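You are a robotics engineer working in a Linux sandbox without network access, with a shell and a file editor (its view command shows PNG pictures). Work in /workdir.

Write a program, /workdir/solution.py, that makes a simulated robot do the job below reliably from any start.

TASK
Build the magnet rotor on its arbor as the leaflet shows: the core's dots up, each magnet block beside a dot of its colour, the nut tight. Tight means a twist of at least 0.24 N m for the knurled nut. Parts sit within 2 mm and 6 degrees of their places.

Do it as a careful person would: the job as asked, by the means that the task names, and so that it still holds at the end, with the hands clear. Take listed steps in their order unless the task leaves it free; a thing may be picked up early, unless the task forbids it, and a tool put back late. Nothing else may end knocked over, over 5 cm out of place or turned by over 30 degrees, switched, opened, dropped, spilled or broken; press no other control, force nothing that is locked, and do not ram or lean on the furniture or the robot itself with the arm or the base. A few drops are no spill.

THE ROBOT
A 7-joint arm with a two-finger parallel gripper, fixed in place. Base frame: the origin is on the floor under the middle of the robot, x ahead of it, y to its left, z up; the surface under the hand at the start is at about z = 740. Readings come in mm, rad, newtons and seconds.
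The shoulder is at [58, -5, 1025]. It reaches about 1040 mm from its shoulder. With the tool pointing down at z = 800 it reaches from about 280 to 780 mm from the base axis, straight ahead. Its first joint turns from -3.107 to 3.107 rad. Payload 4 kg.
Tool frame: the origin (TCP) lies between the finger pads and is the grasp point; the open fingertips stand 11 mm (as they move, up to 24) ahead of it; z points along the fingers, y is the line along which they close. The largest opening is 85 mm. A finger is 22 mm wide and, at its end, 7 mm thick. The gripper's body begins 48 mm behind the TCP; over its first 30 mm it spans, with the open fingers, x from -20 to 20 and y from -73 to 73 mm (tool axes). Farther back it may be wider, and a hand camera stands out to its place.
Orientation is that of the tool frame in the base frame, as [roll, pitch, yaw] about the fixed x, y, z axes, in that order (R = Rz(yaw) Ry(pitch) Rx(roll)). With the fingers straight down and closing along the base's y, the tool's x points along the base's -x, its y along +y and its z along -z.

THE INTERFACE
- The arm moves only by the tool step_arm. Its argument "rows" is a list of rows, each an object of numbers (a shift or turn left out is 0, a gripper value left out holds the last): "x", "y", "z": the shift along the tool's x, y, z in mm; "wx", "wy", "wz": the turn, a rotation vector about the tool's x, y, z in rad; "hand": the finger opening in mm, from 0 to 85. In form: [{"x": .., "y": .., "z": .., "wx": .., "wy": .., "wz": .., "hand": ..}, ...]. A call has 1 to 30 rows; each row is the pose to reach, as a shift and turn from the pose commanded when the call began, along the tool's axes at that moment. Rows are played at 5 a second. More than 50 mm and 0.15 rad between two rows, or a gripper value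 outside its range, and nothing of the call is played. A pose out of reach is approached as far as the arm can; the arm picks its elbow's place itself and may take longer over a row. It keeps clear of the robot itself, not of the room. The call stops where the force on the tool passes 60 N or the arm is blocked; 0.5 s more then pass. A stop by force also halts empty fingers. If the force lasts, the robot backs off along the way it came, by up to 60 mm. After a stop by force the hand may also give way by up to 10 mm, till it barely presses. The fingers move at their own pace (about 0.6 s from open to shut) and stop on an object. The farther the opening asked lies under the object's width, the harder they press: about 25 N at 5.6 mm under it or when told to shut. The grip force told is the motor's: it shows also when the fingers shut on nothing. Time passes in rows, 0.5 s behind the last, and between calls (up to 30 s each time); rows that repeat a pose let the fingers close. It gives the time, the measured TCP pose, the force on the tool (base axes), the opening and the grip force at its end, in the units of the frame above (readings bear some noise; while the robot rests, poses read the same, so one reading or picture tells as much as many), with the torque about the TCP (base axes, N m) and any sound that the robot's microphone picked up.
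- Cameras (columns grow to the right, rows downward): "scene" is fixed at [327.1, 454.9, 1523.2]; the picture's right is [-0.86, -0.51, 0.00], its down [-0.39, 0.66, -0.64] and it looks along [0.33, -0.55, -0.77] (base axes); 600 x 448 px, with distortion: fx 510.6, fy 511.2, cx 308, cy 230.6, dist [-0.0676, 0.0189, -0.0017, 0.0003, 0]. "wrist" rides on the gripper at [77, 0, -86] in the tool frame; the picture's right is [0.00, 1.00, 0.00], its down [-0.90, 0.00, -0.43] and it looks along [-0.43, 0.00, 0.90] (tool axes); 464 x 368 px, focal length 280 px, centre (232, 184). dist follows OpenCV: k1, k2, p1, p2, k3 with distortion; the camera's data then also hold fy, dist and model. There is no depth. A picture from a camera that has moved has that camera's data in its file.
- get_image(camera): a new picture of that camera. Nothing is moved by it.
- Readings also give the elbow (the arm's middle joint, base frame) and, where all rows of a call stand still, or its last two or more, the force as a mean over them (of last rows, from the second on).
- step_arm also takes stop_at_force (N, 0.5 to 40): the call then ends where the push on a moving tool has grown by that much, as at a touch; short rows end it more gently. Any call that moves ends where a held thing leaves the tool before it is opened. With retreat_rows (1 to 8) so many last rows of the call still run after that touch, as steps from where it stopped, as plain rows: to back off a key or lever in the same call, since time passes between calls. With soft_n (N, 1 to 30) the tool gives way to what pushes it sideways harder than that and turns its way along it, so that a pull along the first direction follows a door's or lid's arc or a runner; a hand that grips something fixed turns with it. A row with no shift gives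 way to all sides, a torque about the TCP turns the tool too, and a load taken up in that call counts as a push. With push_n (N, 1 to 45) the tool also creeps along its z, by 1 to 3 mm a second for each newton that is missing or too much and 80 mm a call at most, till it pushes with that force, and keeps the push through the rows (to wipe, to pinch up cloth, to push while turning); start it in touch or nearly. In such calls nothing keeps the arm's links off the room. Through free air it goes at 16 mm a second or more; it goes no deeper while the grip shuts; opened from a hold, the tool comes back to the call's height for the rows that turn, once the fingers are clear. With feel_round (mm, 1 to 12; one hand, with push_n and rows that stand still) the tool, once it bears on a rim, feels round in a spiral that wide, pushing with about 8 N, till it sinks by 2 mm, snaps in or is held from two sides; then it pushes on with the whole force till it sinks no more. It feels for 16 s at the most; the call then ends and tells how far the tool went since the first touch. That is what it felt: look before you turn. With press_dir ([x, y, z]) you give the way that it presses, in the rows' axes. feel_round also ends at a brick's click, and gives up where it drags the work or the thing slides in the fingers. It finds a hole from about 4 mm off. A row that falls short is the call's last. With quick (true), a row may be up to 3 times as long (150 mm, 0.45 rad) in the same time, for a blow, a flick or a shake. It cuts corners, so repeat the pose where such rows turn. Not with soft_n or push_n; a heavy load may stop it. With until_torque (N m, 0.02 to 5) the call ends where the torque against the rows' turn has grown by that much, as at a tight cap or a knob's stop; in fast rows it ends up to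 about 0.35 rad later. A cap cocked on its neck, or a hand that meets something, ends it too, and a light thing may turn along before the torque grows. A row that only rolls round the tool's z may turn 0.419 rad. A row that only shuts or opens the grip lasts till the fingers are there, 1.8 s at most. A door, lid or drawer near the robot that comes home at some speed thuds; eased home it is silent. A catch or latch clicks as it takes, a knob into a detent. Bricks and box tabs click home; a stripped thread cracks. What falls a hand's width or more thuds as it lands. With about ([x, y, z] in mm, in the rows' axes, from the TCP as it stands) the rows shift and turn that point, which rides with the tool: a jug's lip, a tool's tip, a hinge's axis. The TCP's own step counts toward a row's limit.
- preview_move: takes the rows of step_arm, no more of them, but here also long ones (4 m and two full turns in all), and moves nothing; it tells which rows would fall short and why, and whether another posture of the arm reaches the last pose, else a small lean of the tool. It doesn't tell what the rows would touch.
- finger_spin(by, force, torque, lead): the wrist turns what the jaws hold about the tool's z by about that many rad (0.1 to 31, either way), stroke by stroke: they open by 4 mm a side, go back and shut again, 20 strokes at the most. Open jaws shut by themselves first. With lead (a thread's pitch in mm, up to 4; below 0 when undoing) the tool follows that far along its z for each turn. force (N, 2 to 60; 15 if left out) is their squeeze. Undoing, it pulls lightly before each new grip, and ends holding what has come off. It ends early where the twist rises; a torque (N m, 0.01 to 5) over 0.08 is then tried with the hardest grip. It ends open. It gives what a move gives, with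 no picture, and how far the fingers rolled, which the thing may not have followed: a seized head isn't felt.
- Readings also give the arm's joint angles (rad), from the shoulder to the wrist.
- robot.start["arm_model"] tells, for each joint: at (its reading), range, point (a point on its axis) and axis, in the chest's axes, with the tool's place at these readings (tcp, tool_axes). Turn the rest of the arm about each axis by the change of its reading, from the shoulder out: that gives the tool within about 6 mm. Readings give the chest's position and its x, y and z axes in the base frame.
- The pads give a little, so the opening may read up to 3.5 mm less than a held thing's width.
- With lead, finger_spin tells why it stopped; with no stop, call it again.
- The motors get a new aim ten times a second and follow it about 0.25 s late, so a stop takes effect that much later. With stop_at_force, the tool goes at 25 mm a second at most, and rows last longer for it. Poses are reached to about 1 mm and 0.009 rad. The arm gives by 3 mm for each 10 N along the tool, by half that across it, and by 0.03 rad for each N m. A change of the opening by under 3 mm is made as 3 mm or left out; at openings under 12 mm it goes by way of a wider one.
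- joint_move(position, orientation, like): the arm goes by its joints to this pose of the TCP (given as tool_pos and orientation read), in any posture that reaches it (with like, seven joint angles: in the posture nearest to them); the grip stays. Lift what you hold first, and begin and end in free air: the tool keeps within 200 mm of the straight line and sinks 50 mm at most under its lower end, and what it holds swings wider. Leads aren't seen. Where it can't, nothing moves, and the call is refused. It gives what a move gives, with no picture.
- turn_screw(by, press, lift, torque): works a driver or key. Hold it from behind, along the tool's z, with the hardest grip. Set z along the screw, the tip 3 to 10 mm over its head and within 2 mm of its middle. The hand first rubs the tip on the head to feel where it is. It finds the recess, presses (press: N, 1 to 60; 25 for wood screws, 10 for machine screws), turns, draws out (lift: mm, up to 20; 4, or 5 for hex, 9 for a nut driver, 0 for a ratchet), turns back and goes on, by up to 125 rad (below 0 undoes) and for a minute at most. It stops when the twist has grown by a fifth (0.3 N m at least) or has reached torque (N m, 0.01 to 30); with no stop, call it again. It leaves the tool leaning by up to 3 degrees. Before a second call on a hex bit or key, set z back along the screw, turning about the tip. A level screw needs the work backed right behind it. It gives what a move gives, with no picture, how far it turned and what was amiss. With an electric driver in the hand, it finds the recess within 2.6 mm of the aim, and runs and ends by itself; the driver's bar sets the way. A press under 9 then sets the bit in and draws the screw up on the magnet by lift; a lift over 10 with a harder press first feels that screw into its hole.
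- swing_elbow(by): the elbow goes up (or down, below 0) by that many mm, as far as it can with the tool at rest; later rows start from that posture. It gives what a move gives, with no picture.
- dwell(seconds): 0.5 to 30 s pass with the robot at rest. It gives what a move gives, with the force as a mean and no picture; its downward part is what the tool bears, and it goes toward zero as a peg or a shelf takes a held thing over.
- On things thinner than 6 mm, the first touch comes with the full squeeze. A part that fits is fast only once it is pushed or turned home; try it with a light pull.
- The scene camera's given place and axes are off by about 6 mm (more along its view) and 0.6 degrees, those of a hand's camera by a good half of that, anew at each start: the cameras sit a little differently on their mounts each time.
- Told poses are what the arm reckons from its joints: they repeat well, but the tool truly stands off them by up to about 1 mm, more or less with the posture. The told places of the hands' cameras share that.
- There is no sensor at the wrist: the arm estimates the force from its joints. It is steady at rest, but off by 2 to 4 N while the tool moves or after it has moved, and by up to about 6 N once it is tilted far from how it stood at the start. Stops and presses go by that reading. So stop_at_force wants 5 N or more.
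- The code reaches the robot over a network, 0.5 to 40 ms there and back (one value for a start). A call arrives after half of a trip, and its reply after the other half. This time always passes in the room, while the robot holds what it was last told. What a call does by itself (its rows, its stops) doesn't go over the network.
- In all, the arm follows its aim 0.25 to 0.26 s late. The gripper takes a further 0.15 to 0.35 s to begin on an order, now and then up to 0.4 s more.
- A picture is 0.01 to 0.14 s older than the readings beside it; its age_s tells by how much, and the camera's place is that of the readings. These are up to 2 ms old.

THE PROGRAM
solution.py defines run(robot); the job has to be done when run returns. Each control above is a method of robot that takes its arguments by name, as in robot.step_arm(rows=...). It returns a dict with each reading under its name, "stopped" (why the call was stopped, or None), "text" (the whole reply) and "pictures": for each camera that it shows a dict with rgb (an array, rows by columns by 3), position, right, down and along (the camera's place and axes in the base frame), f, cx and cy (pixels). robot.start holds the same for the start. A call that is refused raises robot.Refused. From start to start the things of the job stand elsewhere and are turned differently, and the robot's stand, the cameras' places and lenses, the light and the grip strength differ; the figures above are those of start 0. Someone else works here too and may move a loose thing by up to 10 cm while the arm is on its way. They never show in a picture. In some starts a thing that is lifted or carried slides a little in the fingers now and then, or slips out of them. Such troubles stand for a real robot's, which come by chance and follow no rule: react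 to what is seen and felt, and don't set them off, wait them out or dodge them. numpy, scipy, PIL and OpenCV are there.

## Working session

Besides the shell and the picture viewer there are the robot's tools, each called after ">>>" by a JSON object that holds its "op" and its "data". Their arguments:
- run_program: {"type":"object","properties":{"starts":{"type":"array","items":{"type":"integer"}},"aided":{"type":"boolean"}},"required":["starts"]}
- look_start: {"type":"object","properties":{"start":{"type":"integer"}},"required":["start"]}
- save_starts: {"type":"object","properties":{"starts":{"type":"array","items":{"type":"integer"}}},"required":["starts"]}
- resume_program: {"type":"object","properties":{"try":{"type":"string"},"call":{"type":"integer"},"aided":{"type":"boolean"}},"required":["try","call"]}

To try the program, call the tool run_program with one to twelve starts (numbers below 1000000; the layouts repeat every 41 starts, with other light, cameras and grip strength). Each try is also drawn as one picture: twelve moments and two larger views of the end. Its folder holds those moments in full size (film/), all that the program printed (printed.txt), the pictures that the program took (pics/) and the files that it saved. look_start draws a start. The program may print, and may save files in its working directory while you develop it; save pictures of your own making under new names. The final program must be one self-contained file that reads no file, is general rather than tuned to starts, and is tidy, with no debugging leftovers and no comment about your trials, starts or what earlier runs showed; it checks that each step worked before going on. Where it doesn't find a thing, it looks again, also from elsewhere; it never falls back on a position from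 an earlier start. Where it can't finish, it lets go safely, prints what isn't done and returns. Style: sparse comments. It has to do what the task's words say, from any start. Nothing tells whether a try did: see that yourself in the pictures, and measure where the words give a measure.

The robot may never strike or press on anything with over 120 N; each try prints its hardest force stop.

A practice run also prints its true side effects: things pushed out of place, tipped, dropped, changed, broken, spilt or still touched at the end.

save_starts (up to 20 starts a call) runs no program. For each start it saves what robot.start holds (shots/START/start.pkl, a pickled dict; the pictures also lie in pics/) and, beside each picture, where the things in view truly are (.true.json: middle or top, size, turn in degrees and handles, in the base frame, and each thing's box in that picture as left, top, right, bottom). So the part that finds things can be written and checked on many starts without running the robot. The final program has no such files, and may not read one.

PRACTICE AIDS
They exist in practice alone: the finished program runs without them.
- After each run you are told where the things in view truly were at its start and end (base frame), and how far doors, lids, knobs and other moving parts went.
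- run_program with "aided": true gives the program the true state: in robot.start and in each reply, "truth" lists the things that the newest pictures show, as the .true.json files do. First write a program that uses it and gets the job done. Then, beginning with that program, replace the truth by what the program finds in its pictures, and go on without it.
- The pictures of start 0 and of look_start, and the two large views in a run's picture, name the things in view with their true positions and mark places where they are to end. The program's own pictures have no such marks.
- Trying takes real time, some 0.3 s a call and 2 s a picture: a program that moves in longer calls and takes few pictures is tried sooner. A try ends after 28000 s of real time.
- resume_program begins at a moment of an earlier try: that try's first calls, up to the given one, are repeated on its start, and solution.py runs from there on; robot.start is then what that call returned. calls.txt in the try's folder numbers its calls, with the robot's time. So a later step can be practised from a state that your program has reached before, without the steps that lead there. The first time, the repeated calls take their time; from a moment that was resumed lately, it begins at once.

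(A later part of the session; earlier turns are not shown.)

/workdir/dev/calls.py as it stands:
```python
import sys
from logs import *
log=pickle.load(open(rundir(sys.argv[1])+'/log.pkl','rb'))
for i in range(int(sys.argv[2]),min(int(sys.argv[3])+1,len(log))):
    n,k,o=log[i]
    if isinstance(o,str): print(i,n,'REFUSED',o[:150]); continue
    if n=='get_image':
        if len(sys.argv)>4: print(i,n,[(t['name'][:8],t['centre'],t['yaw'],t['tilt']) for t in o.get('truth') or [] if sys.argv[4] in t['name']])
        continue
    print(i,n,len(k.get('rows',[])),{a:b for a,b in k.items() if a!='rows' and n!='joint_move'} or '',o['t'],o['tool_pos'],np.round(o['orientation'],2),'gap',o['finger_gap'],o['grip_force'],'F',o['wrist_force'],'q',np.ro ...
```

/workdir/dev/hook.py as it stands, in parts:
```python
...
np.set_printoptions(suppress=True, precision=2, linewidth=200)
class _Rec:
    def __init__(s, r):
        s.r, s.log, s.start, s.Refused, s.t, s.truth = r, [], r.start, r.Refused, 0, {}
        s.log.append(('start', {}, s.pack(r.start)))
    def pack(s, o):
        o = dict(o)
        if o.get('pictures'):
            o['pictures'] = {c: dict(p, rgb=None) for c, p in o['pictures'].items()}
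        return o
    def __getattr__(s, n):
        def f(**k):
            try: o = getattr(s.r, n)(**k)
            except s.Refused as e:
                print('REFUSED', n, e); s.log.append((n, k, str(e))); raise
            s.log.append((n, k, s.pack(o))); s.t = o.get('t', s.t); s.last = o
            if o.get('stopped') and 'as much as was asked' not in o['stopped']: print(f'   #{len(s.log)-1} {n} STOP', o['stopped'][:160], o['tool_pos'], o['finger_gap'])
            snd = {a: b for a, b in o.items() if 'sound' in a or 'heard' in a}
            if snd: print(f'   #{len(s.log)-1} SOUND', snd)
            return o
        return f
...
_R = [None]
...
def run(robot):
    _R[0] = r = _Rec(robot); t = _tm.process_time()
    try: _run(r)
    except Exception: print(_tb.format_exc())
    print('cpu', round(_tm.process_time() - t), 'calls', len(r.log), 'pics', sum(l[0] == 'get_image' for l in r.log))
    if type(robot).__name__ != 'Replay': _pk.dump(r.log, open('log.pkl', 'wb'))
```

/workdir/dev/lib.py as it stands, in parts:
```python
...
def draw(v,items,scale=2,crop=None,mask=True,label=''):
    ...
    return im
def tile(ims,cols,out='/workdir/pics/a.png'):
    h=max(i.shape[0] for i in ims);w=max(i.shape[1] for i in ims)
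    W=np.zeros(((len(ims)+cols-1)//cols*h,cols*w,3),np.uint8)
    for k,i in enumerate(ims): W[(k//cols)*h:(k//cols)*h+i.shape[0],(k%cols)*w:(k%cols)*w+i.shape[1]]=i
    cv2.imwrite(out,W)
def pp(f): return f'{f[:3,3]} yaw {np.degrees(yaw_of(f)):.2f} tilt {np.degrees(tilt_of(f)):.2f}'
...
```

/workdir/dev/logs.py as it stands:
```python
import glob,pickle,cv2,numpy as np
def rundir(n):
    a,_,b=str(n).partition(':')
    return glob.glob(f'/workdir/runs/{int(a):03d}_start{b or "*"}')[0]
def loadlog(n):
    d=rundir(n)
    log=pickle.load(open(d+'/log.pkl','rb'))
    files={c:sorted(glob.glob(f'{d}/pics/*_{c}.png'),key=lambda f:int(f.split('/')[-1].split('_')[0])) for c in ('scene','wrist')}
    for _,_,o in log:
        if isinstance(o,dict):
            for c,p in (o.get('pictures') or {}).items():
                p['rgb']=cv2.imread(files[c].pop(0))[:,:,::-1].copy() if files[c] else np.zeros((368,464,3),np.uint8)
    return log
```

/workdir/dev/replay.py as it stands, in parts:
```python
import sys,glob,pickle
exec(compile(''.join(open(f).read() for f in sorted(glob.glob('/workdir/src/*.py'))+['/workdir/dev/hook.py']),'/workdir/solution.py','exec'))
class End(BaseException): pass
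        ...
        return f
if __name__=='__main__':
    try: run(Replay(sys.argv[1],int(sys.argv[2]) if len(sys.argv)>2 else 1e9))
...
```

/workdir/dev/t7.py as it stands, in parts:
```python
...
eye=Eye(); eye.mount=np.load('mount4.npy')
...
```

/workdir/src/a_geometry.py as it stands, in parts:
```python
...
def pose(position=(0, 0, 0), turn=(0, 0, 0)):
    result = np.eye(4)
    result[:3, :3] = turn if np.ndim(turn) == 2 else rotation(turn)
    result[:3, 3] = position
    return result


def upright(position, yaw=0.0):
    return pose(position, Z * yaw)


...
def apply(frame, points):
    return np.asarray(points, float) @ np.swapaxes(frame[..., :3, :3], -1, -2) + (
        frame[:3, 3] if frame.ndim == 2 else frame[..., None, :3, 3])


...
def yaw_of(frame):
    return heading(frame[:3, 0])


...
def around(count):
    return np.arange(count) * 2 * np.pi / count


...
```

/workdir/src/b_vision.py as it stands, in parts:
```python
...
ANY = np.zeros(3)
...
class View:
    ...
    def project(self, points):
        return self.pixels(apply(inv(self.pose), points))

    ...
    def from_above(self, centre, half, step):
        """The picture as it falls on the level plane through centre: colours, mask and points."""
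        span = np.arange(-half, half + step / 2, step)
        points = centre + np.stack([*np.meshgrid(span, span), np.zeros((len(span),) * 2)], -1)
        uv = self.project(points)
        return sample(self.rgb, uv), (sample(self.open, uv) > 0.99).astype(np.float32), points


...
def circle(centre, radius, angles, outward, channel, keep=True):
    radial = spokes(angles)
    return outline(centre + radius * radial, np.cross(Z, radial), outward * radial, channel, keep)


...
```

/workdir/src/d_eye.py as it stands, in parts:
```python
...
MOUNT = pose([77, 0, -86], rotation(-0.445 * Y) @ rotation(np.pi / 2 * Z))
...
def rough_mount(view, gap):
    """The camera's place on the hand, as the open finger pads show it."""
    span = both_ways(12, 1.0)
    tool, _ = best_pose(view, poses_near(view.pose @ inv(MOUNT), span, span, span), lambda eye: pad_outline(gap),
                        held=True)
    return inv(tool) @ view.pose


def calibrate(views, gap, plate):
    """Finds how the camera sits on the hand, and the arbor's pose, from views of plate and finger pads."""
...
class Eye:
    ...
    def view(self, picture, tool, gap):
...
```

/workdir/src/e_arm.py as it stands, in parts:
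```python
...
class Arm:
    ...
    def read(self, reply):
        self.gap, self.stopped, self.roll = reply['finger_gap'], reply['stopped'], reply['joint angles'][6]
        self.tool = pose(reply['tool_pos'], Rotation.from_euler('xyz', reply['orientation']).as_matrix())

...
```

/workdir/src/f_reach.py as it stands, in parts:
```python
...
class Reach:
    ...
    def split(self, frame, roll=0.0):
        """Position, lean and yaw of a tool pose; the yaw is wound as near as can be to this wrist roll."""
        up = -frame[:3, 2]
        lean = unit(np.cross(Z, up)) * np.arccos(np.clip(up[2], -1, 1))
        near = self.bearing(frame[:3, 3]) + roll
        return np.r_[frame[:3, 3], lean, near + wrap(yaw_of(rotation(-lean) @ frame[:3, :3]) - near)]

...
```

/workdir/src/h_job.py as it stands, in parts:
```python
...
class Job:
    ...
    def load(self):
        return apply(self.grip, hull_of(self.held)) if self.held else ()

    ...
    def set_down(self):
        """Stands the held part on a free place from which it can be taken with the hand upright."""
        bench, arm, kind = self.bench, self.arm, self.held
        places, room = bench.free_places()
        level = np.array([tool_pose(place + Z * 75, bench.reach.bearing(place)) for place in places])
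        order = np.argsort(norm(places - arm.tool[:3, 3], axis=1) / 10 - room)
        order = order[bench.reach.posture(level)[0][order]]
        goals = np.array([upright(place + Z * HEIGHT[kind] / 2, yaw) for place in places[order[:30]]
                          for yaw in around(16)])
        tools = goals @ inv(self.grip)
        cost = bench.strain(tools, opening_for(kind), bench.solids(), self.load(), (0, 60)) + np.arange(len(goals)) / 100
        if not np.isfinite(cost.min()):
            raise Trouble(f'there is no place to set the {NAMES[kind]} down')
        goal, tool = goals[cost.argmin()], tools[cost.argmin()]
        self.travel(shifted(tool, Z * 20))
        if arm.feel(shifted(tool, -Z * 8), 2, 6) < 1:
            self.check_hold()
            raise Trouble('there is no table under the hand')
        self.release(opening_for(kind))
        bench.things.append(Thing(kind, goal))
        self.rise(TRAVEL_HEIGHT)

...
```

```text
truly, at the start (base frame, mm): rotor core middle [727.0, -214.0, 755.0], turned -100.0 degrees; end ring middle [773.0, -400.0, 744.0], turned -139.0 degrees; end ring middle [782.0, -54.0, 744.0], turned 149.0 degrees; magnet block middle [655.0, 217.0, 759.0], turned 0.0 degrees; magnet block middle [705.0, 217.0, 759.0], turned 0.0 degrees; magnet block middle [655.0, 172.0, 759.0], turned 0.0 degrees; magnet block middle [705.0, 172.0, 759.0], turned 0.0 degrees; magnet block middle [655.0, 127.0, 759.0], turned 0.0 degrees; magnet block middle [705.0, 127.0, 759.0], turned 0.0 degrees; magnet block middle [655.0, 82.0, 759.0], turned 0.0 degrees; magnet block middle [705.0, 82.0, 759.0], turned 0.0 degrees; knurled nut middle [755.0, -136.0, 746.0], turned 58.0 degrees
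truly, at the end (base frame, mm): rotor core middle [690.0, -50.0, 803.0], turned -178.0 degrees; end ring middle [690.0, -50.0, 822.0], turned -177.0 degrees; end ring middle [690.0, -50.0, 784.0], turned 179.0 degrees; knurled nut middle [755.0, -136.0, 746.0], turned 58.0 degrees; leaflet middle [953.0, -84.0, 873.0], turned -91.0 degrees
it sank and bears again, or is held from two sides; the commanded pose is now the measured one [668.8, -42.0, 843.2] 14.1
   #151 233s measure_core  -> <[690.2 -49.3 803.4] y-178.2 t0.0>
   #151 233s is_in blue 63.00 -> True
== #151 233s build blue 63.00
   #151 233s plan_grasp blue<[704.9 173.1 759.7] y0.0 t0.0> [4] -> (<[704.9 173.1 789.4] y0.0 t0.0> True)
   #153 236s measure  -> <[705.2 172.9 759.7] y0.0 t0.1>
   #155 238s feel  -> -0.42
   #156 238s measure  -> <[705.3 173.3 759.7] y0.0 t0.1>
   #160 245s measure_grip  -> <[ 0.7 -0.1 29.5] y0.1 t0.4>
   #160 245s measure_core  -> <[690.  -49.7 803.4] y-178.1 t0.0>
   #162 250s feel  -> -0.11
   #166 254s measure_core  -> <[690.1 -49.9 803.4] y-178.0 t0.0>
   #166 254s is_in blue 63.00 -> True
== #166 254s build blue 63.00
   #166 254s plan_grasp blue<[704.9 218.  759.7] y0.0 t0.0> [2] -> (<[704.9 218.  789.4] y0.0 t0.0> True)
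   #168 257s measure  -> <[705.1 218.  759.7] y0.0 t0.1>
   #170 260s feel  -> -0.30
   #171 260s measure  -> <[705.  218.2 759.7] y0.0 t0.0>
   #175 266s measure_grip  -> <[-0.4 -0.1 29.6] y0.1 t0.9>
   #175 266s measure_core  -> <[690.2 -50.  803.4] y-178.1 t0.0>
   #177 271s feel  -> 0.20
   #181 275s measure_core  -> <[690.1 -50.2 803.4] y-178.0 t0.0>
   #181 275s is_in blue 63.00 -> True
== #181 275s build ring 82.00
   #183 note ring[773 -399 744]
   #183 278s plan_grasp ring<[ 773.4 -398.7  744.3] y-138.2 t0.0> [1] -> (<[ 773.  -398.7  764.8] y-8.2 t20.6> False)
   #185 280s measure  -> <[ 773.7 -399.3  745.2] y-138.4 t0.1>
   #187 283s feel  -> 0.48
   #188 283s measure  -> <[ 773.9 -399.5  746. ] y-139.3 t0.3>
== #190 286s set_down 
   route <[ 773.2 -399.2  781.9] y-8.3 t20.7> <[ 730.1 -209.9  785. ] y18.5 t21.1> top 826.0 len 264.0
   #192 293s feel  -> 8.84
   #194 295s plan_grasp ring<[ 730.6 -209.7  744.8] y-112.5 t0.0> [1] -> (<[ 730.6 -209.7  762.7] y67.5 t0.0> True)
   #196 299s measure  -> <[ 731.2 -210.1  745.8] y-111.2 t0.2>
   #198 302s feel  -> -0.23
   #199 302s measure  -> <[ 731.  -209.8  745.5] y-113.0 t0.2>
   route <[ 731.2 -209.9  779.5] y67.5 t0.1> <[690.3 -49.8 874.5] y0.5 t0.3> top 916.0 len 329.0
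   #204 311s measure_grip  -> <[-0.3  0.  17.1] y-178.8 t0.4>
   #206 314s feel  -> 8.36
   #208 316s measure_grip  -> <[-0.5  0.  17.3] y-178.7 t0.8>
   #210 320s feel  -> 5.16
!! #212 323s is_in ring 82.00 TROUBLE the arm did not get there (out of reach)
Stopped: the arm did not get there (out of reach). Not done: end ring, nut.
cpu 9 calls 213 pics 56

start 13: the program ran to its end; ended at 488 s after 202 calls; force stops 0; side effects: none; picture: runs/014_start13/film.png
truly, at the start (base frame, mm): rotor core middle [748.0, -90.0, 755.0], turned -75.0 degrees; end ring middle [508.0, 212.0, 744.0], turned -154.0 degrees; end ring middle [719.0, -180.0, 744.0], turned -15.0 degrees; magnet block middle [605.0, 367.0, 759.0], turned 0.0 degrees; magnet block middle [655.0, 367.0, 759.0], turned 0.0 degrees; magnet block middle [605.0, 322.0, 759.0], turned 0.0 degrees; magnet block middle [655.0, 322.0, 759.0], turned 0.0 degrees; magnet block middle [605.0, 277.0, 759.0], turned 0.0 degrees; magnet block middle [655.0, 277.0, 759.0], turned 0.0 degrees; magnet block middle [605.0, 232.0, 759.0], turned 0.0 degrees; magnet block middle [655.0, 232.0, 759.0], turned 0.0 degrees; knurled nut middle [620.0, -205.0, 746.0], turned 164.0 degrees
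truly, at the end (base frame, mm): rotor core middle [640.0, 100.0, 803.0], turned -180.0 degrees; end ring middle [640.0, 100.0, 784.0], turned -180.0 degrees; end ring middle [640.0, 100.0, 822.0], turned 180.0 degrees; knurled nut middle [640.0, 100.0, 832.0], turned 177.0 degrees; leaflet middle [942.0, 101.0, 873.0], turned -87.0 degrees
  -> <[639.2 100.4 802.3] y-179.8 t0.0>
   #134 201s feel  -> 0.19
   #138 205s measure_core  -> <[640.  100.6 802.3] y-179.9 t0.0>
   #138 205s is_in blue 63.00 -> True
== #138 205s build blue 63.00
   #138 205s plan_grasp blue<[654.4 322.4 758.9] y179.9 t0.0> [4] -> (<[654.4 322.4 788.6] y-0.1 t0.0> True)
   #140 208s measure  -> <[654.8 322.5 758.9] y179.9 t0.1>
   #142 210s feel  -> 0.04
   #143 210s measure  -> <[654.5 322.5 758.8] y179.9 t0.0>
   #147 217s measure_grip  -> <[-0.2 -0.1 29.9] y179.9 t0.9>
   #147 217s measure_core  -> <[639.4 100.  802.3] y-179.9 t0.0>
   #149 222s feel  -> -0.38
   #153 226s measure_core  -> <[639.2 100.1 802.3] y-180.0 t0.0>
   #153 226s is_in blue 63.00 -> True
== #153 226s build blue 63.00
   #153 226s plan_grasp blue<[654.3 367.3 758.9] y179.9 t0.0> [2] -> (<[654.3 367.3 788.6] y-0.1 t0.0> True)
   #155 229s measure  -> <[654.8 367.4 758.9] y179.9 t0.0>
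   #157 232s feel  -> -0.17
   #158 232s measure  -> <[654.6 367.4 758.8] y179.9 t0.0>
   #162 238s measure_grip  -> <[ 0.5 -0.  29.7] y179.8 t0.8>
   #162 238s measure_core  -> <[639.4  99.8 802.3] y-180.0 t0.0>
   #164 243s feel  -> -0.29
   #168 247s measure_core  -> <[639.6  99.8 802.3] y-179.5 t0.0>
   #168 247s is_in blue 63.00 -> True
== #168 247s build ring 82.00
   #168 247s plan_grasp ring<[ 719.  -179.6  743.5] y-23.1 t0.2> [1] -> (<[ 719.  -179.6  761.4] y-93.1 t0.0> True)
   #171 254s measure  -> <[ 718.8 -179.8  743.8] y-14.7 t0.3>
   #173 257s feel  -> -0.21
   #174 257s measure  -> <[ 718.9 -179.9  743.9] y-14.5 t0.3>
   route <[ 718.7 -179.7  777.6] y-93.1 t0.0> <[640.   99.9 873.9] y101.4 t0.4> top 914.0 len 454.0
   #179 269s measure_grip  -> <[-0.   0.1 18.5] y-78.9 t0.3>
   #181 273s feel  -> 3.48
   #185 278s measure_on_shaft  -> <[639.6 100.2 823.2] y-180.0 t0.3>
   #185 278s is_in ring 82.00 -> True
== #185 278s build nut 92.00
   #185 278s plan_grasp nut<[ 619.6 -204.9  745.8] y0.0 t0.0> [12] -> (<[ 619.6 -204.9  765.1] y-20.0 t0.0> True)
   #187 282s measure  -> <[ 620.  -204.4  745.8] y-0.0 t0.1>
   #189 285s feel  -> -0.29
   #190 285s measure  -> <[ 620.1 -204.7  745.6] y0.0 t0.1>
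   #194 293s measure_grip  -> <[-0.5 -0.  20.2] y-19.9 t0.5>
   #196 296s feel  -> 5.87
   #199 finger_spin STOP the twist at the wrist rose to the torque asked for [639.9, 99.8, 850.3] 46.4
   #202 488s measure_on_shaft  -> <[639.7 100.1 831.8] y-180.0 t0.0>
   #202 488s is_in nut 92.00 -> True
The rotor is built and its nut is tight.
cpu 7 calls 203 pics 55

start 14: the program ran to its end; ended at 538 s after 256 calls; force stops 0; side effects: none; picture: runs/014_start14/film.png
truly, at the start (base frame, mm): rotor core middle [669.0, -63.0, 755.0], turned 91.0 degrees; end ring middle [726.0, 39.0, 744.0], turned 114.0 degrees; end ring middle [531.0, -102.0, 744.0], turned -153.0 degrees; magnet block middle [605.0, 317.0, 759.0], turned 0.0 degrees; magnet block middle [655.0, 317.0, 759.0], turned 0.0 degrees; magnet block middle [605.0, 272.0, 759.0], turned 0.0 degrees; magnet block middle [655.0, 272.0, 759.0], turned 0.0 degrees; magnet block middle [605.0, 227.0, 759.0], turned 0.0 degrees; magnet block middle [655.0, 227.0, 759.0], turned 0.0 degrees; magnet block middle [605.0, 182.0, 759.0], turned 0.0 degrees; magnet block middle [655.0, 182.0, 759.0], turned 0.0 degrees; knurled nut middle [744.0, -187.0, 746.0], turned 52.0 degrees
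truly, at the end (base frame, mm): rotor core middle [640.0, 50.0, 803.0], turned -179.0 degrees; end ring middle [640.0, 50.0, 784.0], turned -180.0 degrees; end ring middle [640.0, 50.0, 822.0], turned -180.0 degrees; knurled nut middle [640.0, 50.0, 832.0], turned 70.0 degrees; leaflet middle [919.0, 150.0, 873.0], turned -98.0 degrees
88 258s measure_core  -> <[639.6  50.5 802.2] y-179.4 t0.0>
   #190 263s feel  -> 0.19
   #194 267s measure_core  -> <[639.9  50.5 802.2] y-179.4 t0.0>
   #194 267s is_in blue 63.00 -> True
== #194 267s build blue 63.00
   #194 267s plan_grasp blue<[654.4 272.8 758. ] y0.0 t0.0> [4] -> (<[654.4 272.8 787.7] y0.0 t0.0> True)
   #196 270s measure  -> <[654.3 272.6 758. ] y0.0 t0.0>
   #198 272s feel  -> -0.41
   #199 272s measure  -> <[654.8 272.6 758. ] y0.0 t0.0>
   #203 279s measure_grip  -> <[ 0.6 -0.1 29.4] y0.1 t0.1>
   #203 279s measure_core  -> <[639.6  50.3 802.2] y-179.3 t0.0>
   #205 284s feel  -> 0.10
   #209 288s measure_core  -> <[639.9  50.2 802.2] y-179.4 t0.0>
   #209 288s is_in blue 63.00 -> True
== #209 288s build blue 63.00
   #209 288s plan_grasp blue<[654.5 317.6 758. ] y0.0 t0.1> [2] -> (<[654.5 317.6 787.7] y0.0 t0.0> True)
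   #211 291s measure  -> <[654.3 317.7 758. ] y0.0 t0.0>
   #213 294s feel  -> -0.41
   #214 294s measure  -> <[654.3 317.6 758. ] y0.0 t0.1>
   #218 301s measure_grip  -> <[-0.  -0.1 29.6] y-0.2 t0.4>
   #218 301s measure_core  -> <[639.7  50.  802.2] y-179.2 t0.0>
   #220 306s feel  -> -0.21
   #224 310s measure_core  -> <[639.9  50.  802.2] y-179.4 t0.0>
   #224 310s is_in blue 63.00 -> True
== #224 310s build ring 82.00
   #224 310s plan_grasp ring<[ 530.3 -101.2  743. ] y-153.6 t0.0> [1] -> (<[ 530.3 -101.2  760.9] y26.4 t0.0> True)
   #226 312s measure  -> <[ 530.5 -101.8  744.1] y-152.2 t0.1>
   #228 315s feel  -> 0.02
   #229 315s measure  -> <[ 530.6 -101.7  744.1] y-152.7 t0.1>
   route <[ 530.4 -101.8  778. ] y26.4 t0.0> <[639.6  50.5 873.5] y-0.8 t0.2> top 914.0 len 350.0
   #233 323s measure_grip  -> <[-0.6 -0.  18.8] y179.5 t0.5>
   #235 327s feel  -> 4.32
   #239 331s measure_on_shaft  -> <[640.2  50.5 822.5] y180.0 t0.4>
   #239 331s is_in ring 82.00 -> True
== #239 331s build nut 92.00
   #239 331s plan_grasp nut<[ 743.1 -185.7  745. ] y0.0 t0.0> [12] -> (<[ 743.1 -185.7  764.3] y-20.0 t0.0> True)
   #241 334s measure  -> <[ 743.7 -186.2  745.3] y0.0 t0.0>
   #243 337s feel  -> -0.45
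   #244 337s measure  -> <[ 743.6 -186.3  745.1] y0.0 t0.0>
   #248 344s measure_grip  -> <[-0.7 -0.1 19.8] y-20.0 t0.3>
   #250 348s feel  -> 6.88
   #253 finger_spin STOP the twist at the wrist rose to the torque asked for [639.4, 50.2, 853.0] 47.2
   #256 538s measure_on_shaft  -> <[639.8  50.2 831.1] y180.0 t0.2>
   #256 538s is_in nut 92.00 -> True
The rotor is built and its nut is tight.
cpu 10 calls 257 pics 75
```

```bash
cd /workdir; python3 - <<'E'
p='/workdir/dev/hook.py'; s=open(p).read()
s=s.replace("class _Rec:","""_OUT = []
def print(*a, **k):
    line = ' '.join(map(str, a)); _OUT.append(line)
    if _OFF[0] or line.startswith(('Stopped', 'The rotor', 'Traceback', 'cpu', 'DROP')): _bi.print(line[:1500])
_OFF = [False]
class _Rec:""",1)
s=s.replace("    _R[0] = r = _Rec(robot); t = _tm.process_time()","    _OFF[0] = type(robot).__name__ == 'Replay'; _R[0] = r = _Rec(robot); t = _tm.process_time()")
s=s.replace("    if type(robot).__name__ != 'Replay': _pk.dump(r.log, open('log.pkl', 'wb'))","    if not _OFF[0]: _pk.dump(r.log, open('log.pkl', 'wb')); open('trace.txt', 'w').write('\\n'.join(_OUT) + '\\n')")
open(p,'w').write(s)
E
for s in 2 3 5 6 7 8 9 10 11 12 13 14; do echo "-- $s"; grep -E "STOP|SOUND|measure_grip  -> None|TROUBLE|measure  -> None" runs/014_start$s/printed.txt | sed 's/; the commanded pose is now the measured one//' | head -8 | cut -c1-150; done; grep -h "feel  ->" runs/014*/printed.txt | wc -l
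```

```text
-- 2
   #51 step_arm STOP stopped in row 8: the held thing left the tool [651.1, -31.5, 881.5] 20.3
   #51 SOUND {'heard': 'thud'}
   #95 step_arm STOP stopped in row 12: the held thing left the tool [677.1, 137.6, 900.4] 0.0
   #95 SOUND {'heard': 'thud'}
!! #107 165s measure_grip  TROUBLE the red block has slid in the fingers
   #141 step_arm STOP stopped in row 3: it sank and bears again, or is held from two sides [697.2, 78.2, 842.0] 13.9
   #154 233s measure  -> None
   #158 238s measure  -> None
-- 3
   #212 finger_spin STOP the twist at the wrist rose to the torque asked for [640.2, 50.6, 856.6] 47.2
-- 5
   #47 step_arm STOP stopped in row 4: the held thing left the tool [639.8, 50.0, 831.7] 16.0
   #48 step_arm STOP stopped in row 6: the arm was blocked (hand on something outside) [640.2, 50.0, 831.8] 16.0
!! #48 85s let_go  TROUBLE the arm did not get there (stopped in row 6: the arm was blocked (hand on something outside))
-- 6
   #102 step_arm STOP stopped in row 14: the held thing left the tool [630.7, 64.8, 901.2] 0.0
   #102 SOUND {'heard': 'thud'}
   #118 180s measure  -> None
   #131 195s measure  -> None
   #135 202s measure  -> None
   #148 218s measure  -> None
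   #161 233s measure  -> None
   #168 243s measure  -> None
-- 7
   #20 34s measure  -> None
   #210 finger_spin STOP the twist at the wrist rose to the torque asked for [639.4, 0.6, 853.2] 46.4
-- 8
   #40 step_arm STOP stopped in row 10: the held thing left the tool [720.8, -141.7, 920.7] 5.5
   #40 SOUND {'heard': 'thud'}
!! #165 229s build core 63.00 TROUBLE no core was found
-- 9
   #164 step_arm STOP stopped in row 3: it sank and bears again, or is held from two sides [631.1, 81.3, 853.5] 14.0
   #173 255s measure  -> None
   #209 finger_spin STOP the twist at the wrist rose to the torque asked for [639.3, 99.6, 852.3] 46.5
-- 10
   #22 step_arm STOP stopped in row 5: the held thing left the tool [724.5, -22.3, 779.1] 42.5
   #101 step_arm STOP stopped in row 3: it sank and bears again, or is held from two sides [649.0, 79.3, 842.7] 13.9
   #117 step_arm STOP stopped in row 3: it sank and bears again, or is held from two sides [631.6, 120.2, 842.8] 13.9
   #224 finger_spin STOP the grip shut on nothing [643.4, 99.0, 867.7] 0.0
-- 11
   #63 step_arm STOP stopped in row 6: the held thing left the tool [639.5, 390.9, 856.9] 0.0
   #225 334s measure  -> None
   #236 348s measure  -> None
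   #247 362s measure  -> None
   #258 376s measure  -> None
   #269 390s measure  -> None
!! #273 397s build nut 92.00 TROUBLE the nut has been moved
-- 12
   #147 step_arm STOP stopped in row 3: it sank and bears again, or is held from two sides [668.8, -42.0, 843.2] 14.1
!! #212 323s is_in ring 82.00 TROUBLE the arm did not get there (out of reach)
-- 13
   #104 step_arm STOP stopped in row 3: it sank and bears again, or is held from two sides [631.0, 121.3, 842.1] 14.1
   #199 finger_spin STOP the twist at the wrist rose to the torque asked for [639.9, 99.8, 850.3] 46.4
-- 14
   #54 90s measure  -> None
   #110 165s measure  -> None
   #121 177s measure  -> None
   #132 189s measure  -> None
   #143 200s measure  -> None
   #253 finger_spin STOP the twist at the wrist rose to the torque asked for [639.4, 50.2, 853.0] 47.2
251
```

```bash
cd /workdir; sed -n 1,200p runs/014_start8/printed.txt | grep -n -A16 "build core" | cut -c1-170 | head -24; cd dev; python3 calls.py 14:8 36 44 core | cut -c1-250; echo; python3 calls.py 14:10 219 227 nut | cut -c1-260;  python3 calls.py 14:12 204 212 ring | cut -c1-260
```

```text
21:== #31 54s build core 63.00
22-   #31 54s plan_grasp core<[ 721.1 -141.9  755.5] y-23.9 t0.2> [1] -> (<[ 721.1 -141.9  771.7] y76.1 t0.0> True)
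23-   #34 60s measure  -> <[ 721.1 -142.3  756.1] y-23.9 t0.3>
24-   #36 64s feel  -> -0.94
25-   #37 64s measure  -> <[ 721.  -142.5  755.7] y-23.9 t0.3>
26-   route <[ 721.1 -142.2  788. ] y76.1 t0.0> <[640.7  49.2 884.3] y-80.1 t0.3> top 924.0 len 371.0
27-   #40 step_arm STOP stopped in row 10: the held thing left the tool; the commanded pose is now the measured one [720.8, -141.7, 920.7] 5.5
28-   #40 SOUND {'heard': 'thud'}
29-== #40 69s let_go 
30-   #43 73s measure_on_shaft  -> None
31-   #43 73s is_in core 63.00 -> False
32-   #45 note ring[499 -256 744] nut[720 -268 747]
33-== #46 75s sweep core
34-   #48 note red[607 312 760] blue[661 312 756] blue[656 271 760] blue[656 226 760]
35-   #50 note red[606 317 760] red[606 272 760] red[606 227 760] red[606 182 760] blue[656 316 760] blue[656 272 760] blue[656 227 760] blue[656 182 760]
36-   #52 note red[605 182 760]
37-   #54 note ring[498 -256 745]
--
101:!! #165 229s build core 63.00 TROUBLE no core was found
102-Stopped: no core was found. Not done: core, red block, red block, red block, red block, blue block, blue block, blue block, blue block, end ring, nut.
103-cpu 27 calls 166 pics 75
36 step_arm 8 {'stop_at_force': 9} 63.5 [721.2, -142.4, 771.3] [3.14 0.   1.33] gap 74.3 0.0 F [-0.4, 0.4, 0.3] q [-0.3  1.2 -0.2  0.8  0.2  1.2  1.4] 
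37 get_image [('rotor co', [721.0, -141.0, 755.0], -24.0, 0)]
38 step_arm 1  65.2 [720.7, -142.2, 772.1] [3.14 0.   1.33] gap 58.0 19.8 F [-1.5, 0.6, 0.4] q [-0.3  1.2 -0.2  0.8  0.2  1.2  1.4] 
39 step_arm 5  66.7 [721.1, -142.0, 787.4] [3.14 0.   1.33] gap 58.0 20.0 F [-1.2, 0.8, -5.1] q [-0.3  1.1 -0.2  0.8  0.2  1.2  1.4] 
40 step_arm 21  69.4 [720.8, -141.7, 920.7] [3.14 0.   1.33] gap 5.5 0.0 F [-0.5, 0.1, -2.0] q [-0.3  1.  -0.2  0.6  0.2  1.5  1.5] stopped in row 10: the held thing left the tool; t
41 step_arm 1  70.5 [720.8, -141.8, 920.9] [3.14 0.   1.33] gap 20.5 0.0 F [-0.6, 0.0, -1.7] q [-0.3  1.  -0.2  0.6  0.2  1.5  1.5] 
42 step_arm 8  72.7 [637.7, 38.3, 904.7] [3.14 0.   1.08] gap 20.5 0.1 F [0.2, 1.2, -1.1] q [-0.   0.8 -0.2  1.2  0.2  1.2  0.9] 
43 get_image []
44 step_arm 8  75.0 [721.2, -142.3, 890.5] [-3.14 -0.    0.83] gap 85.1 0.1 F [0.0, -0.4, -1.5] q [-0.3  1.1 -0.1  0.6  0.1  1.5  1. ] 

219 get_image [('knurled ', [641.0, 100.0, 860.0], -79.0, 0)]
220 step_arm 2  336.4 [641.4, 101.2, 870.3] [-3.14  0.    0.34] gap 31.6 43.4 F [1.0, -0.2, -0.9] q [ 0.1  0.8 -0.1  1.2  0.1  1.1  0.1] 
221 step_arm 13 {'stop_at_force': 7} 338.7 [641.9, 100.9, 862.9] [3.14 0.   0.34] gap 31.6 42.8 F [-1.0, 0.4, -0.9] q [ 0.1  0.8 -0.1  1.2  0.1  1.1  0.1] stopped in row 9: the force on the tool changed by
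222 finger_spin 0 {'by': 25, 'force': 15, 'torque': 0.45, 'lead': 1.0} 402.3 [640.5, 100.4, 862.5] [ 3.13  0.   -2.98] gap 47.1 0.0 F [0.2, 0.1, -1.4] q [ 0.5  0.9  0.7  1.2 -0.6  1.2 -2.8] 
223 finger_spin 0 {'by': 25, 'force': 15, 'torque': 0.45, 'lead': 1.0} 463.3 [640.7, 100.6, 862.1] [ 3.14  0.01 -2.98] gap 47.1 0.2 F [-0.8, -0.3, -1.0] q [ 0.5  0.9  0.7  1.2 -0.6  1.2 -2.8] 
224 finger_spin 0 {'by': 25, 'force': 15, 'torque': 0.45, 'lead': 1.0} 479.2 [643.4, 99.0, 867.7] [-3.14 -0.01  0.15] gap 0.0 32.8 F [-2.0, 0.2, -0.3] q [ 0.1  0.8 -0.1  1.2  0.   1.1 -0. ] the grip shut on nothing
225 step_arm 2  480.1 [642.7, 98.5, 876.3] [-3.14 -0.01  0.15] gap 0.0 32.3 F [-0.8, 0.0, -1.1] q [ 0.1  0.8 -0.1  1.2  0.   1.1 -0. ] 
226 step_arm 3  481.2 [629.4, 98.5, 903.7] [-3.14 -0.01  0.15] gap 0.0 32.5 F [-0.5, 0.0, 0.3] q [ 0.1  0.7 -0.1  1.2  0.   1.2 -0. ] 
227 get_image [('knurled ', [640.0, 100.0, 834.0], 97.0, 0)]
204 get_image [('end ring', [690.0, -50.0, 856.0], -179.0, 0), ('end ring', [690.0, -50.0, 784.0], 179.0, 0)]
205 step_arm 2  311.7 [690.8, -49.8, 866.3] [-3.14 -0.    0.02] gap 54.8 27.2 F [0.8, -0.4, -3.5] q [-0.2  0.9 -0.2  1.   0.2  1.2  0. ] 
206 step_arm 12 {'stop_at_force': 11} 314.5 [690.8, -49.7, 844.2] [-3.14 -0.    0.02] gap 54.8 27.6 F [-0.4, -0.5, -2.7] q [-0.2  1.  -0.2  1.   0.2  1.2  0. ] stopped in row 12: the force on the tool changed b
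207 step_arm 6  316.2 [691.3, -49.8, 875.2] [-3.14 -0.01  0.02] gap 54.8 27.9 F [1.1, 0.4, -3.1] q [-0.2  0.9 -0.2  1.   0.2  1.3  0. ] 
208 get_image [('end ring', [691.0, -50.0, 857.0], -178.0, 0), ('end ring', [690.0, -50.0, 784.0], 179.0, 0)]
209 step_arm 2  317.1 [691.2, -49.6, 866.3] [ 3.14 -0.01  0.06] gap 54.8 27.5 F [0.7, -0.3, -2.4] q [-0.2  0.9 -0.2  1.   0.2  1.2  0. ] 
210 step_arm 12 {'stop_at_force': 11} 320.1 [690.6, -49.6, 841.2] [-3.14 -0.01  0.05] gap 54.8 27.8 F [-3.6, 0.1, 6.9] q [-0.2  1.  -0.2  1.   0.2  1.2  0. ] 
211 step_arm 1  321.6 [690.7, -49.6, 841.4] [-3.14 -0.01  0.05] gap 71.0 0.1 F [0.6, -1.0, -1.1] q [-0.2  1.  -0.2  1.   0.2  1.2  0. ] 
212 step_arm 4  322.9 [691.2, -49.6, 863.7] [-3.14 -0.01  0.05] gap 71.0 0.0 F [1.2, -0.2, -2.3] q [-0.2  0.9 -0.2  1.   0.2  1.2  0. ] 
```

```bash
cd /workdir/dev; grep -B3 -A4 "measure  -> None" ../runs/014_start14/printed.txt | head -24 | cut -c1-150; sed -n '/#95 step_arm/,/#141/p' ../runs/014_start2/printed.txt | cut -c1-150 | head -32; python3 - <<'E'
from logs import *
ims=[]
for run,i in (('14:11',225),('14:14',54),('14:14',110),('14:7',20),('14:2',107),('14:8',45)):
    log=loadlog(run); im=log[i][2]['pictures']['wrist']['rgb'][:,:,::-1].copy()
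    cv2.putText(im,f'{run} #{i}',(3,14),0,0.5,(0,255,255),1); ims.append(im)
    print(run,i,[(t['name'][:8],t['centre'],t['yaw'],t['tilt']) for t in log[i][2]['truth'] if np.hypot(*(np.array(t['centre'][:2])-log[i-1][2]['tool_pos'][:2]))<40], log[i-1][2]['tool_pos'])
cv2.imwrite('/workdir/pics/a.png',np.vstack([np.hstack(ims[:3]),np.hstack(ims[3:])]))
E
```

```text
   #49 85s plan_grasp red<[604.5 182.8 758. ] y0.0 t0.0> [8] -> (<[604.5 182.8 787.7] y0.0 t0.0> True)
   #51 88s measure  -> <[604.5 182.6 758. ] y0.0 t0.0>
   #53 90s feel  -> -0.53
   #54 90s measure  -> None
== #54 90s let_go 
   #58 95s measure_core  -> <[639.9  50.4 802.3] y-179.6 t0.0>
   #58 95s is_in red 63.00 -> False
   #58 95s plan_grasp red<[604.4 227.7 758. ] y0.0 t0.0> [8] -> (<[604.4 227.7 787.7] y0.0 t0.0> True)
--
   #105 160s plan_grasp red<[604.8 182.8 758. ] y0.0 t0.0> [2] -> (<[604.8 182.8 787.7] y0.0 t0.0> True)
   #107 162s measure  -> <[604.6 182.7 758. ] y0.0 t0.1>
   #109 165s feel  -> 0.25
   #110 165s measure  -> None
== #110 165s let_go 
   #114 170s measure_core  -> <[639.9  50.4 802.2] y-179.1 t0.0>
   #114 170s is_in red 63.00 -> False
   #116 note red[604 183 758] blue[654 318 758] blue[654 273 758] blue[654 228 758] blue[655 183 758]
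   #116 172s plan_grasp red<[604.4 183.  758. ] y0.0 t0.0> [2] -> (<[604.4 183.  787.7] y0.0 t0.0> True)
   #118 174s measure  -> <[604.5 182.9 758. ] y0.0 t0.0>
   #120 177s feel  -> -0.05
   #121 177s measure  -> None
== #121 177s let_go 
   #125 182s measure_core  -> <[640.   50.5 802.2] y-179.1 t0.0>
   #125 182s is_in red 63.00 -> False
   #95 step_arm STOP stopped in row 12: the held thing left the tool; the commanded pose is now the measured one [677.1, 137.6, 900.4] 0.0
   #95 SOUND {'heard': 'thud'}
== #95 150s let_go 
   #98 153s measure_core  -> <[689.5  99.7 802.5] y-179.5 t0.0>
   #98 153s is_in red 63.00 -> False
   #98 153s plan_grasp red<[655.  322.  759.5] y180.0 t0.0> [6] -> (<[655.  322.  789.2] y-0.0 t0.0> True)
   #100 156s measure  -> <[655.2 322.1 759.4] y180.0 t0.1>
   #102 158s feel  -> -0.20
   #103 158s measure  -> <[655.  322.1 759.4] y180.0 t0.0>
!! #107 165s measure_grip  TROUBLE the red block has slid in the fingers
== #107 165s let_go 
== #107 165s set_down 
   #109 171s feel  -> 10.10
   #114 178s measure_core  -> <[689.4  99.7 802.5] y-179.6 t0.0>
   #114 178s is_in red 63.00 -> False
   #114 178s plan_grasp red<[729.4  -0.3 755.5] y135.0 t0.0> [6] -> (<[729.4  -0.3 785.2] y-45.0 t0.0> True)
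   #116 179s measure  -> <[730.1  -0.3 755.4] y134.9 t0.0>
   #118 182s feel  -> -0.35
   #119 182s measure  -> <[730.1  -0.2 755.5] y135.4 t0.1>
   #123 189s measure_grip  -> <[ 0.4  0.  29.6] y179.5 t1.3>
   #123 189s measure_core  -> <[689.4  99.1 802.5] y-179.6 t0.0>
   #125 194s feel  -> -0.10
   #129 197s measure_core  -> <[689.   99.3 802.5] y-179.8 t0.0>
   #129 197s is_in red 63.00 -> True
== #129 197s build red 63.00
   #129 197s plan_grasp red<[655.  366.8 759.5] y180.0 t0.0> [4] -> (<[655.  366.8 789.2] y-0.0 t0.0> True)
   #131 200s measure  -> <[655.2 367.1 759.4] y180.0 t0.0>
   #133 203s feel  -> -0.10
   #134 203s measure  -> <[655.3 366.9 759.4] y180.0 t0.0>
   #138 209s measure_grip  -> <[ 1.6 -0.2 29.9] y-179.8 t0.8>
   #138 209s measure_core  -> <[689.6  99.7 802.5] y-179.7 t0.0>
   #140 213s feel  -> 19.61
14:11 225 [('knurled ', [432.0, 527.0, 746.0], 16.0, 0)] [431.2, 527.1, 764.8]
14:14 54 [('magnet b', [605.0, 182.0, 759.0], 0.0, 0)] [604.5, 182.6, 787.2]
14:14 110 [('magnet b', [605.0, 182.0, 759.0], 0.0, 0)] [604.7, 183.0, 788.0]
14:7 20 [] [754.0, 83.7, 763.6]
14:2 107 [('rotor co', [690.0, 100.0, 803.0], -180.0, 0), ('end ring', [690.0, 100.0, 784.0], -179.0, 0), ('magnet b', [684.0, 97.0, 868.0], 23.0, 0), ('magnet b', [710.0, 109.0, 803.0], 23.0, 0)] [684.6, 97.3, 900.0]
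14:8 45 [] [721.2, -142.3, 890.5]
```

View /workdir/pics/a.png

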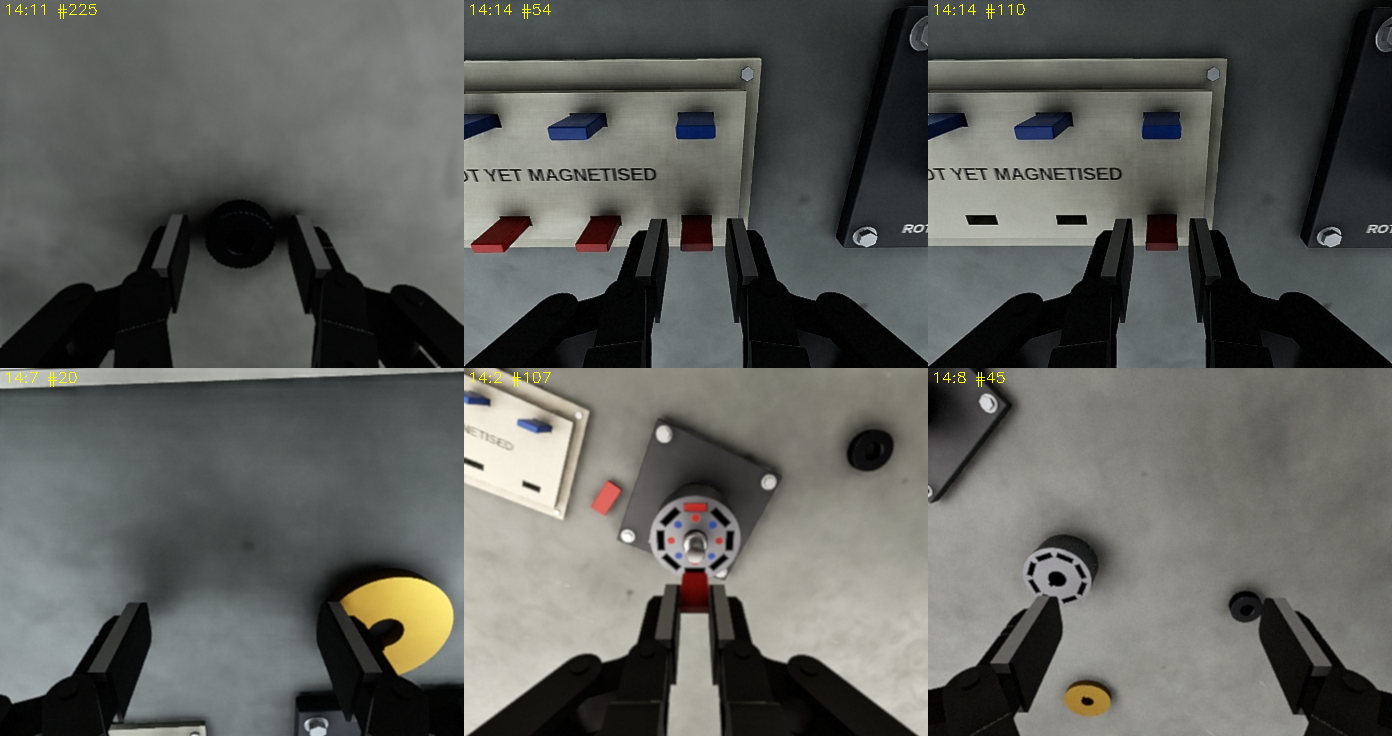

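```bash
cd /workdir/dev; cat > slides.py <<'E'
import sys
from lib import *
from logs import *
# in-hand truth at each picture with a held part
for d in sorted(glob.glob('/workdir/runs/01[234]_*')):
    try: log=pickle.load(open(d+'/log.pkl','rb'))
    except Exception: continue
    out=[]; last=None; tgrip=None; prev=None
    for i,(n,k,o) in enumerate(log):
        if isinstance(o,str): continue
        if 'tool_pos' in o and n!='get_image':
            if last is not None and last['grip_force']<5 and o['grip_force']>5: tgrip=o['t']; igrip=i; tool0=pose(o['tool_pos'],Rotation.from_euler('xyz',o['orientation']).as_matrix()); t0=min(prev,key=lambda t:norm(np.array(t['centre'])-o['tool_pos'])) if prev else None
            last=o
            if o.get('stopped') and 'left the tool' in o['stopped']: out.append(f'SLIP#{i}({t0["name"][:6]} dt={o["t"]-tgrip:.1f} z={o["tool_pos"][2]:.0f})')
        if n=='get_image' and o.get('truth'):
            prev=o['truth']
            if last['grip_force']>5 and last['finger_gap']>3:
                tool=pose(last['tool_pos'],Rotation.from_euler('xyz',last['orientation']).as_matrix())
                t=min(o['truth'],key=lambda t:norm(np.array(t['centre'])-last['tool_pos']))
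                dd=apply(inv(tool),t['centre'])-apply(inv(tool0),t0['centre'])
                if norm(dd)>1.9 or t['tilt']>1: out.append(f'#{i} {t["name"][:6]} d{dd.round(1)} tilt{t["tilt"]} F{last["grip_force"]}')
    print(d.split('/')[-1],' | '.join(out))
E
python3 slides.py; for s in 3 7 9 13 14; do grep -a "" /dev/null; python3 - <<E
from logs import *
log=pickle.load(open(rundir('14:$s')+'/log.pkl','rb'))
print($s,[(round(o['tool_pos'][2],1),round(o['t'])) for n,k,o in log[-12:] if n=='finger_spin' or 'stop_at_force' in k])
E
done; python3 - <<E
from logs import *
log=pickle.load(open(rundir('14:10')+'/log.pkl','rb'))
print(log[222][2]['text'][:700]); print(log[219][2]['truth'][0])
log=pickle.load(open(rundir('14:8')+'/log.pkl','rb'))
print(log[45][2]['truth'])
E
```

```text
013_start0 
013_start1 
013_start25 #42 rotor  d[-0.1 -0.3  2.6] tilt0 F40.6 | SLIP#103(magnet dt=3.9 z=852)
014_start10 SLIP#22(end ri dt=1.5 z=779) | #160 magnet d[-0.6 -2.4  0.3] tilt0 F43.8
014_start11 SLIP#63(end ri dt=3.5 z=857)
014_start12 #144 magnet d[ 0.6 -0.8  1.7] tilt1 F28.0
014_start13 
014_start14 
014_start2 SLIP#51(rotor  dt=3.5 z=882) | SLIP#95(magnet dt=4.4 z=900) | #107 magnet d[-0.5 -0.2  2.1] tilt0 F42.2 | #138 magnet d[ 0.2 -0.1  2.7] tilt0 F43.1
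014_start3 
014_start5 SLIP#47(end ri dt=17.2 z=832)
014_start6 #25 end ri d[-0.3  2.1 -0.2] tilt0 F26.3 | SLIP#102(magnet dt=4.8 z=901)
014_start7 
014_start8 SLIP#40(rotor  dt=4.2 z=921)
014_start9 
3 [(861.8, 306), (860.3, 370), (858.2, 430), (856.3, 491), (856.6, 512)]
7 [(859.0, 304), (856.9, 368), (854.1, 428), (852.8, 497), (853.6, 570), (853.2, 594)]
9 [(858.1, 301), (856.6, 366), (854.5, 426), (852.3, 490)]
13 [(858.0, 296), (855.1, 361), (852.7, 421), (850.3, 486)]
14 [(857.7, 348), (856.6, 412), (854.4, 472), (853.0, 536)]
t: 402.3
tool_pos: [640.5, 100.4, 862.5]
orientation: [3.134, 0.005, -2.978]
wrist_force: [0.2, 0.1, -1.4]
mean force: [0.24, 0.05, -1.46]
moment: [-0.06, 0.05, 0.08]
finger_gap: 47.1
grip_force: 0.0
joint angles: [0.499, 0.887, 0.693, 1.237, -0.567, 1.204, -2.772]
elbow: [351.8, 152.1, 1286.8]
chest position: [-0.1, -0.1, 1024.6]
chest axes: [[1.0, 0.0, 0.0], [0.0, 1.0, 0.0], [0.0, 0.0, 1.0]]
fingers rolled: 15.882
strokes: 6
{'name': 'rotor core', 'centre': [640.0, 100.0, 803.0], 'size': [58.0, 58.0, 30.0], 'yaw': -179.0, 'tilt': 0, 'foot_top_z': [788.0, 818.0]}
[]
```

```bash
cd /workdir/dev; cp -r ../src ../src_v1; cat > meta.py <<'E'
from lib import *
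from logs import *
import os
def views_of(run, mount=None):
    """index -> View for all wrist pictures of a run"""
    log=loadlog(run); eye=Eye(); out={}; last=None
    f=rundir(run)+'/meta.pkl'
    if mount is None and os.path.exists(f): mount=pickle.load(open(f,'rb'))[0]
    if mount is not None: eye.mount=mount
    for i,(n,k,o) in enumerate(log):
        if isinstance(o,str): continue
        if n!='get_image' and 'tool_pos' in o: last=o
        p=(o.get('pictures') or {}).get('wrist')
        if p is not None:
            tool=pose(last['tool_pos'],Rotation.from_euler('xyz',last['orientation']).as_matrix())
            v=eye.view(p,tool,last['finger_gap']); v.gap=last['finger_gap']; v.force=last['grip_force']; v.truth=o.get('truth') or []; out[i]=v
    return out,log
def meta(run): return pickle.load(open(rundir(run)+'/meta.pkl','rb'))
if __name__=='__main__':
    import re
    for d in sorted(glob.glob('/workdir/runs/01[34]_*')):
        run=d.split('/')[-1].replace('_start',':')
        V,log=views_of(run,MOUNT); m=rough_mount(V[0],V[0].gap)
        V,log=views_of(run,m); ks=sorted(V)[2:6]
        txt=open(d+'/printed.txt').read(); c=[float(x) for x in re.search(r'calibrate.*?> <\[(.*?)\]',txt).group(1).split()]
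        yaw=float(re.search(r'key_direction  -> (\S+)',txt).group(1))
        mount,plate,sh=calibrate([V[k] for k in ks],V[ks[0]].gap,upright(c,yaw))
        pickle.dump((mount,upright(plate[:3,3],yaw_of(plate))),open(d+'/meta.pkl','wb')); print(run,mount[:3,3],pp(plate),np.round(sh,2))
E
python3 meta.py; python3 - <<'E'
from meta import *
V,log=views_of('13:25'); m,plate=meta('13:25')
c=np.array([350,-580,740.])
ims=[]
for i,z in ((118,14),(118,4)):
    rgb,_,_=V[i].from_above(c+Z*z,110,0.4); im=rgb[:,:,::-1].clip(0,255).astype(np.uint8).copy()
    for k in range(-110,111,10):
        p=int((k+110)/0.4); cv2.line(im,(p,0),(p,12 if k%50 else 25),(0,0,255),1); cv2.line(im,(0,p),(12 if k%50 else 25,p),(0,0,255),1)
    ims.append(im)
v=V[sorted(V)[3]]
def cyl(r,z): return lambda eye: circle(Z*z,r,around(40),1,ANY)
u=v.project(plate[:3,3]+Z*40).astype(int)
ims.append(draw(v,[(plate,cyl(20,10)),(plate,cyl(20,40)),(plate,cyl(7.5,82)),(plate,cyl(7,100)),(plate@upright((45.85,45.85,0)),cyl(5,17))],2,(max(u[0]-130,0),max(u[1]-130,0),u[0]+130,u[1]+130)))
tile(ims,3)
E
```

```text
013:0 [ 72.98   1.11 -82.21] [689.7  -50.87 739.76] yaw -179.92 tilt 0.07 [0.96 1.   0.97 0.89]
013:1 [ 76.15  -1.4  -94.16] [659.99 250.08 740.14] yaw 0.08 tilt 0.06 [0.96 0.96 0.97 0.98]
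013:25 [ 75.17  -3.36 -84.86] [ 149.9  -589.97  739.44] yaw 90.08 tilt 0.01 [0.94 0.97 0.98 0.92]
014:10 [ 73.04  -1.   -83.44] [641.18 100.75 740.75] yaw -179.96 tilt 0.10 [0.89 0.96 0.97 0.88]
014:11 [ 76.98  -2.98 -88.2 ] [659.62 250.45 740.21] yaw 0.05 tilt 0.03 [0.9  0.95 0.99 0.9 ]
014:12 [ 76.98  -4.78 -82.66] [690.61 -49.7  740.77] yaw 179.95 tilt 0.07 [0.94 0.97 0.95 0.9 ]
014:13 [ 72.12  -6.07 -80.59] [639.87 100.16 739.92] yaw -179.99 tilt 0.03 [0.94 0.98 0.99 0.98]
014:14 [ 76.12   0.43 -80.95] [639.67  50.5  739.04] yaw 179.97 tilt 0.05 [0.9  0.97 0.97 0.89]
014:2 [ 76.19  -0.56 -83.44] [689.43  99.69 740.48] yaw -179.95 tilt 0.03 [0.85 0.87 0.95 0.87]
014:3 [ 77.95   0.03 -83.16] [640.14  50.38 740.1 ] yaw -179.97 tilt 0.07 [0.97 0.97 0.99 0.93]
014:5 [ 76.43  -0.18 -85.  ] [640.28  49.92 739.82] yaw -179.83 tilt 0.07 [0.98 0.97 0.98 0.95]
014:6 [ 77.98  -1.14 -90.25] [641.11  -0.62 740.52] yaw 179.97 tilt 0.03 [0.94 0.94 0.98 0.9 ]
014:7 [ 76.2   -0.69 -78.89] [640.06  -0.32 740.12] yaw 179.95 tilt 0.06 [0.91 0.93 0.96 0.88]
014:8 [ 74.61  -0.73 -84.77] [640.69  49.47 740.96] yaw 179.90 tilt 0.01 [0.92 0.95 0.97 0.89]
014:9 [ 72.24  -0.53 -85.81] [639.71  99.7  739.34] yaw -179.97 tilt 0.07 [0.98 0.98 0.98 0.94]
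```

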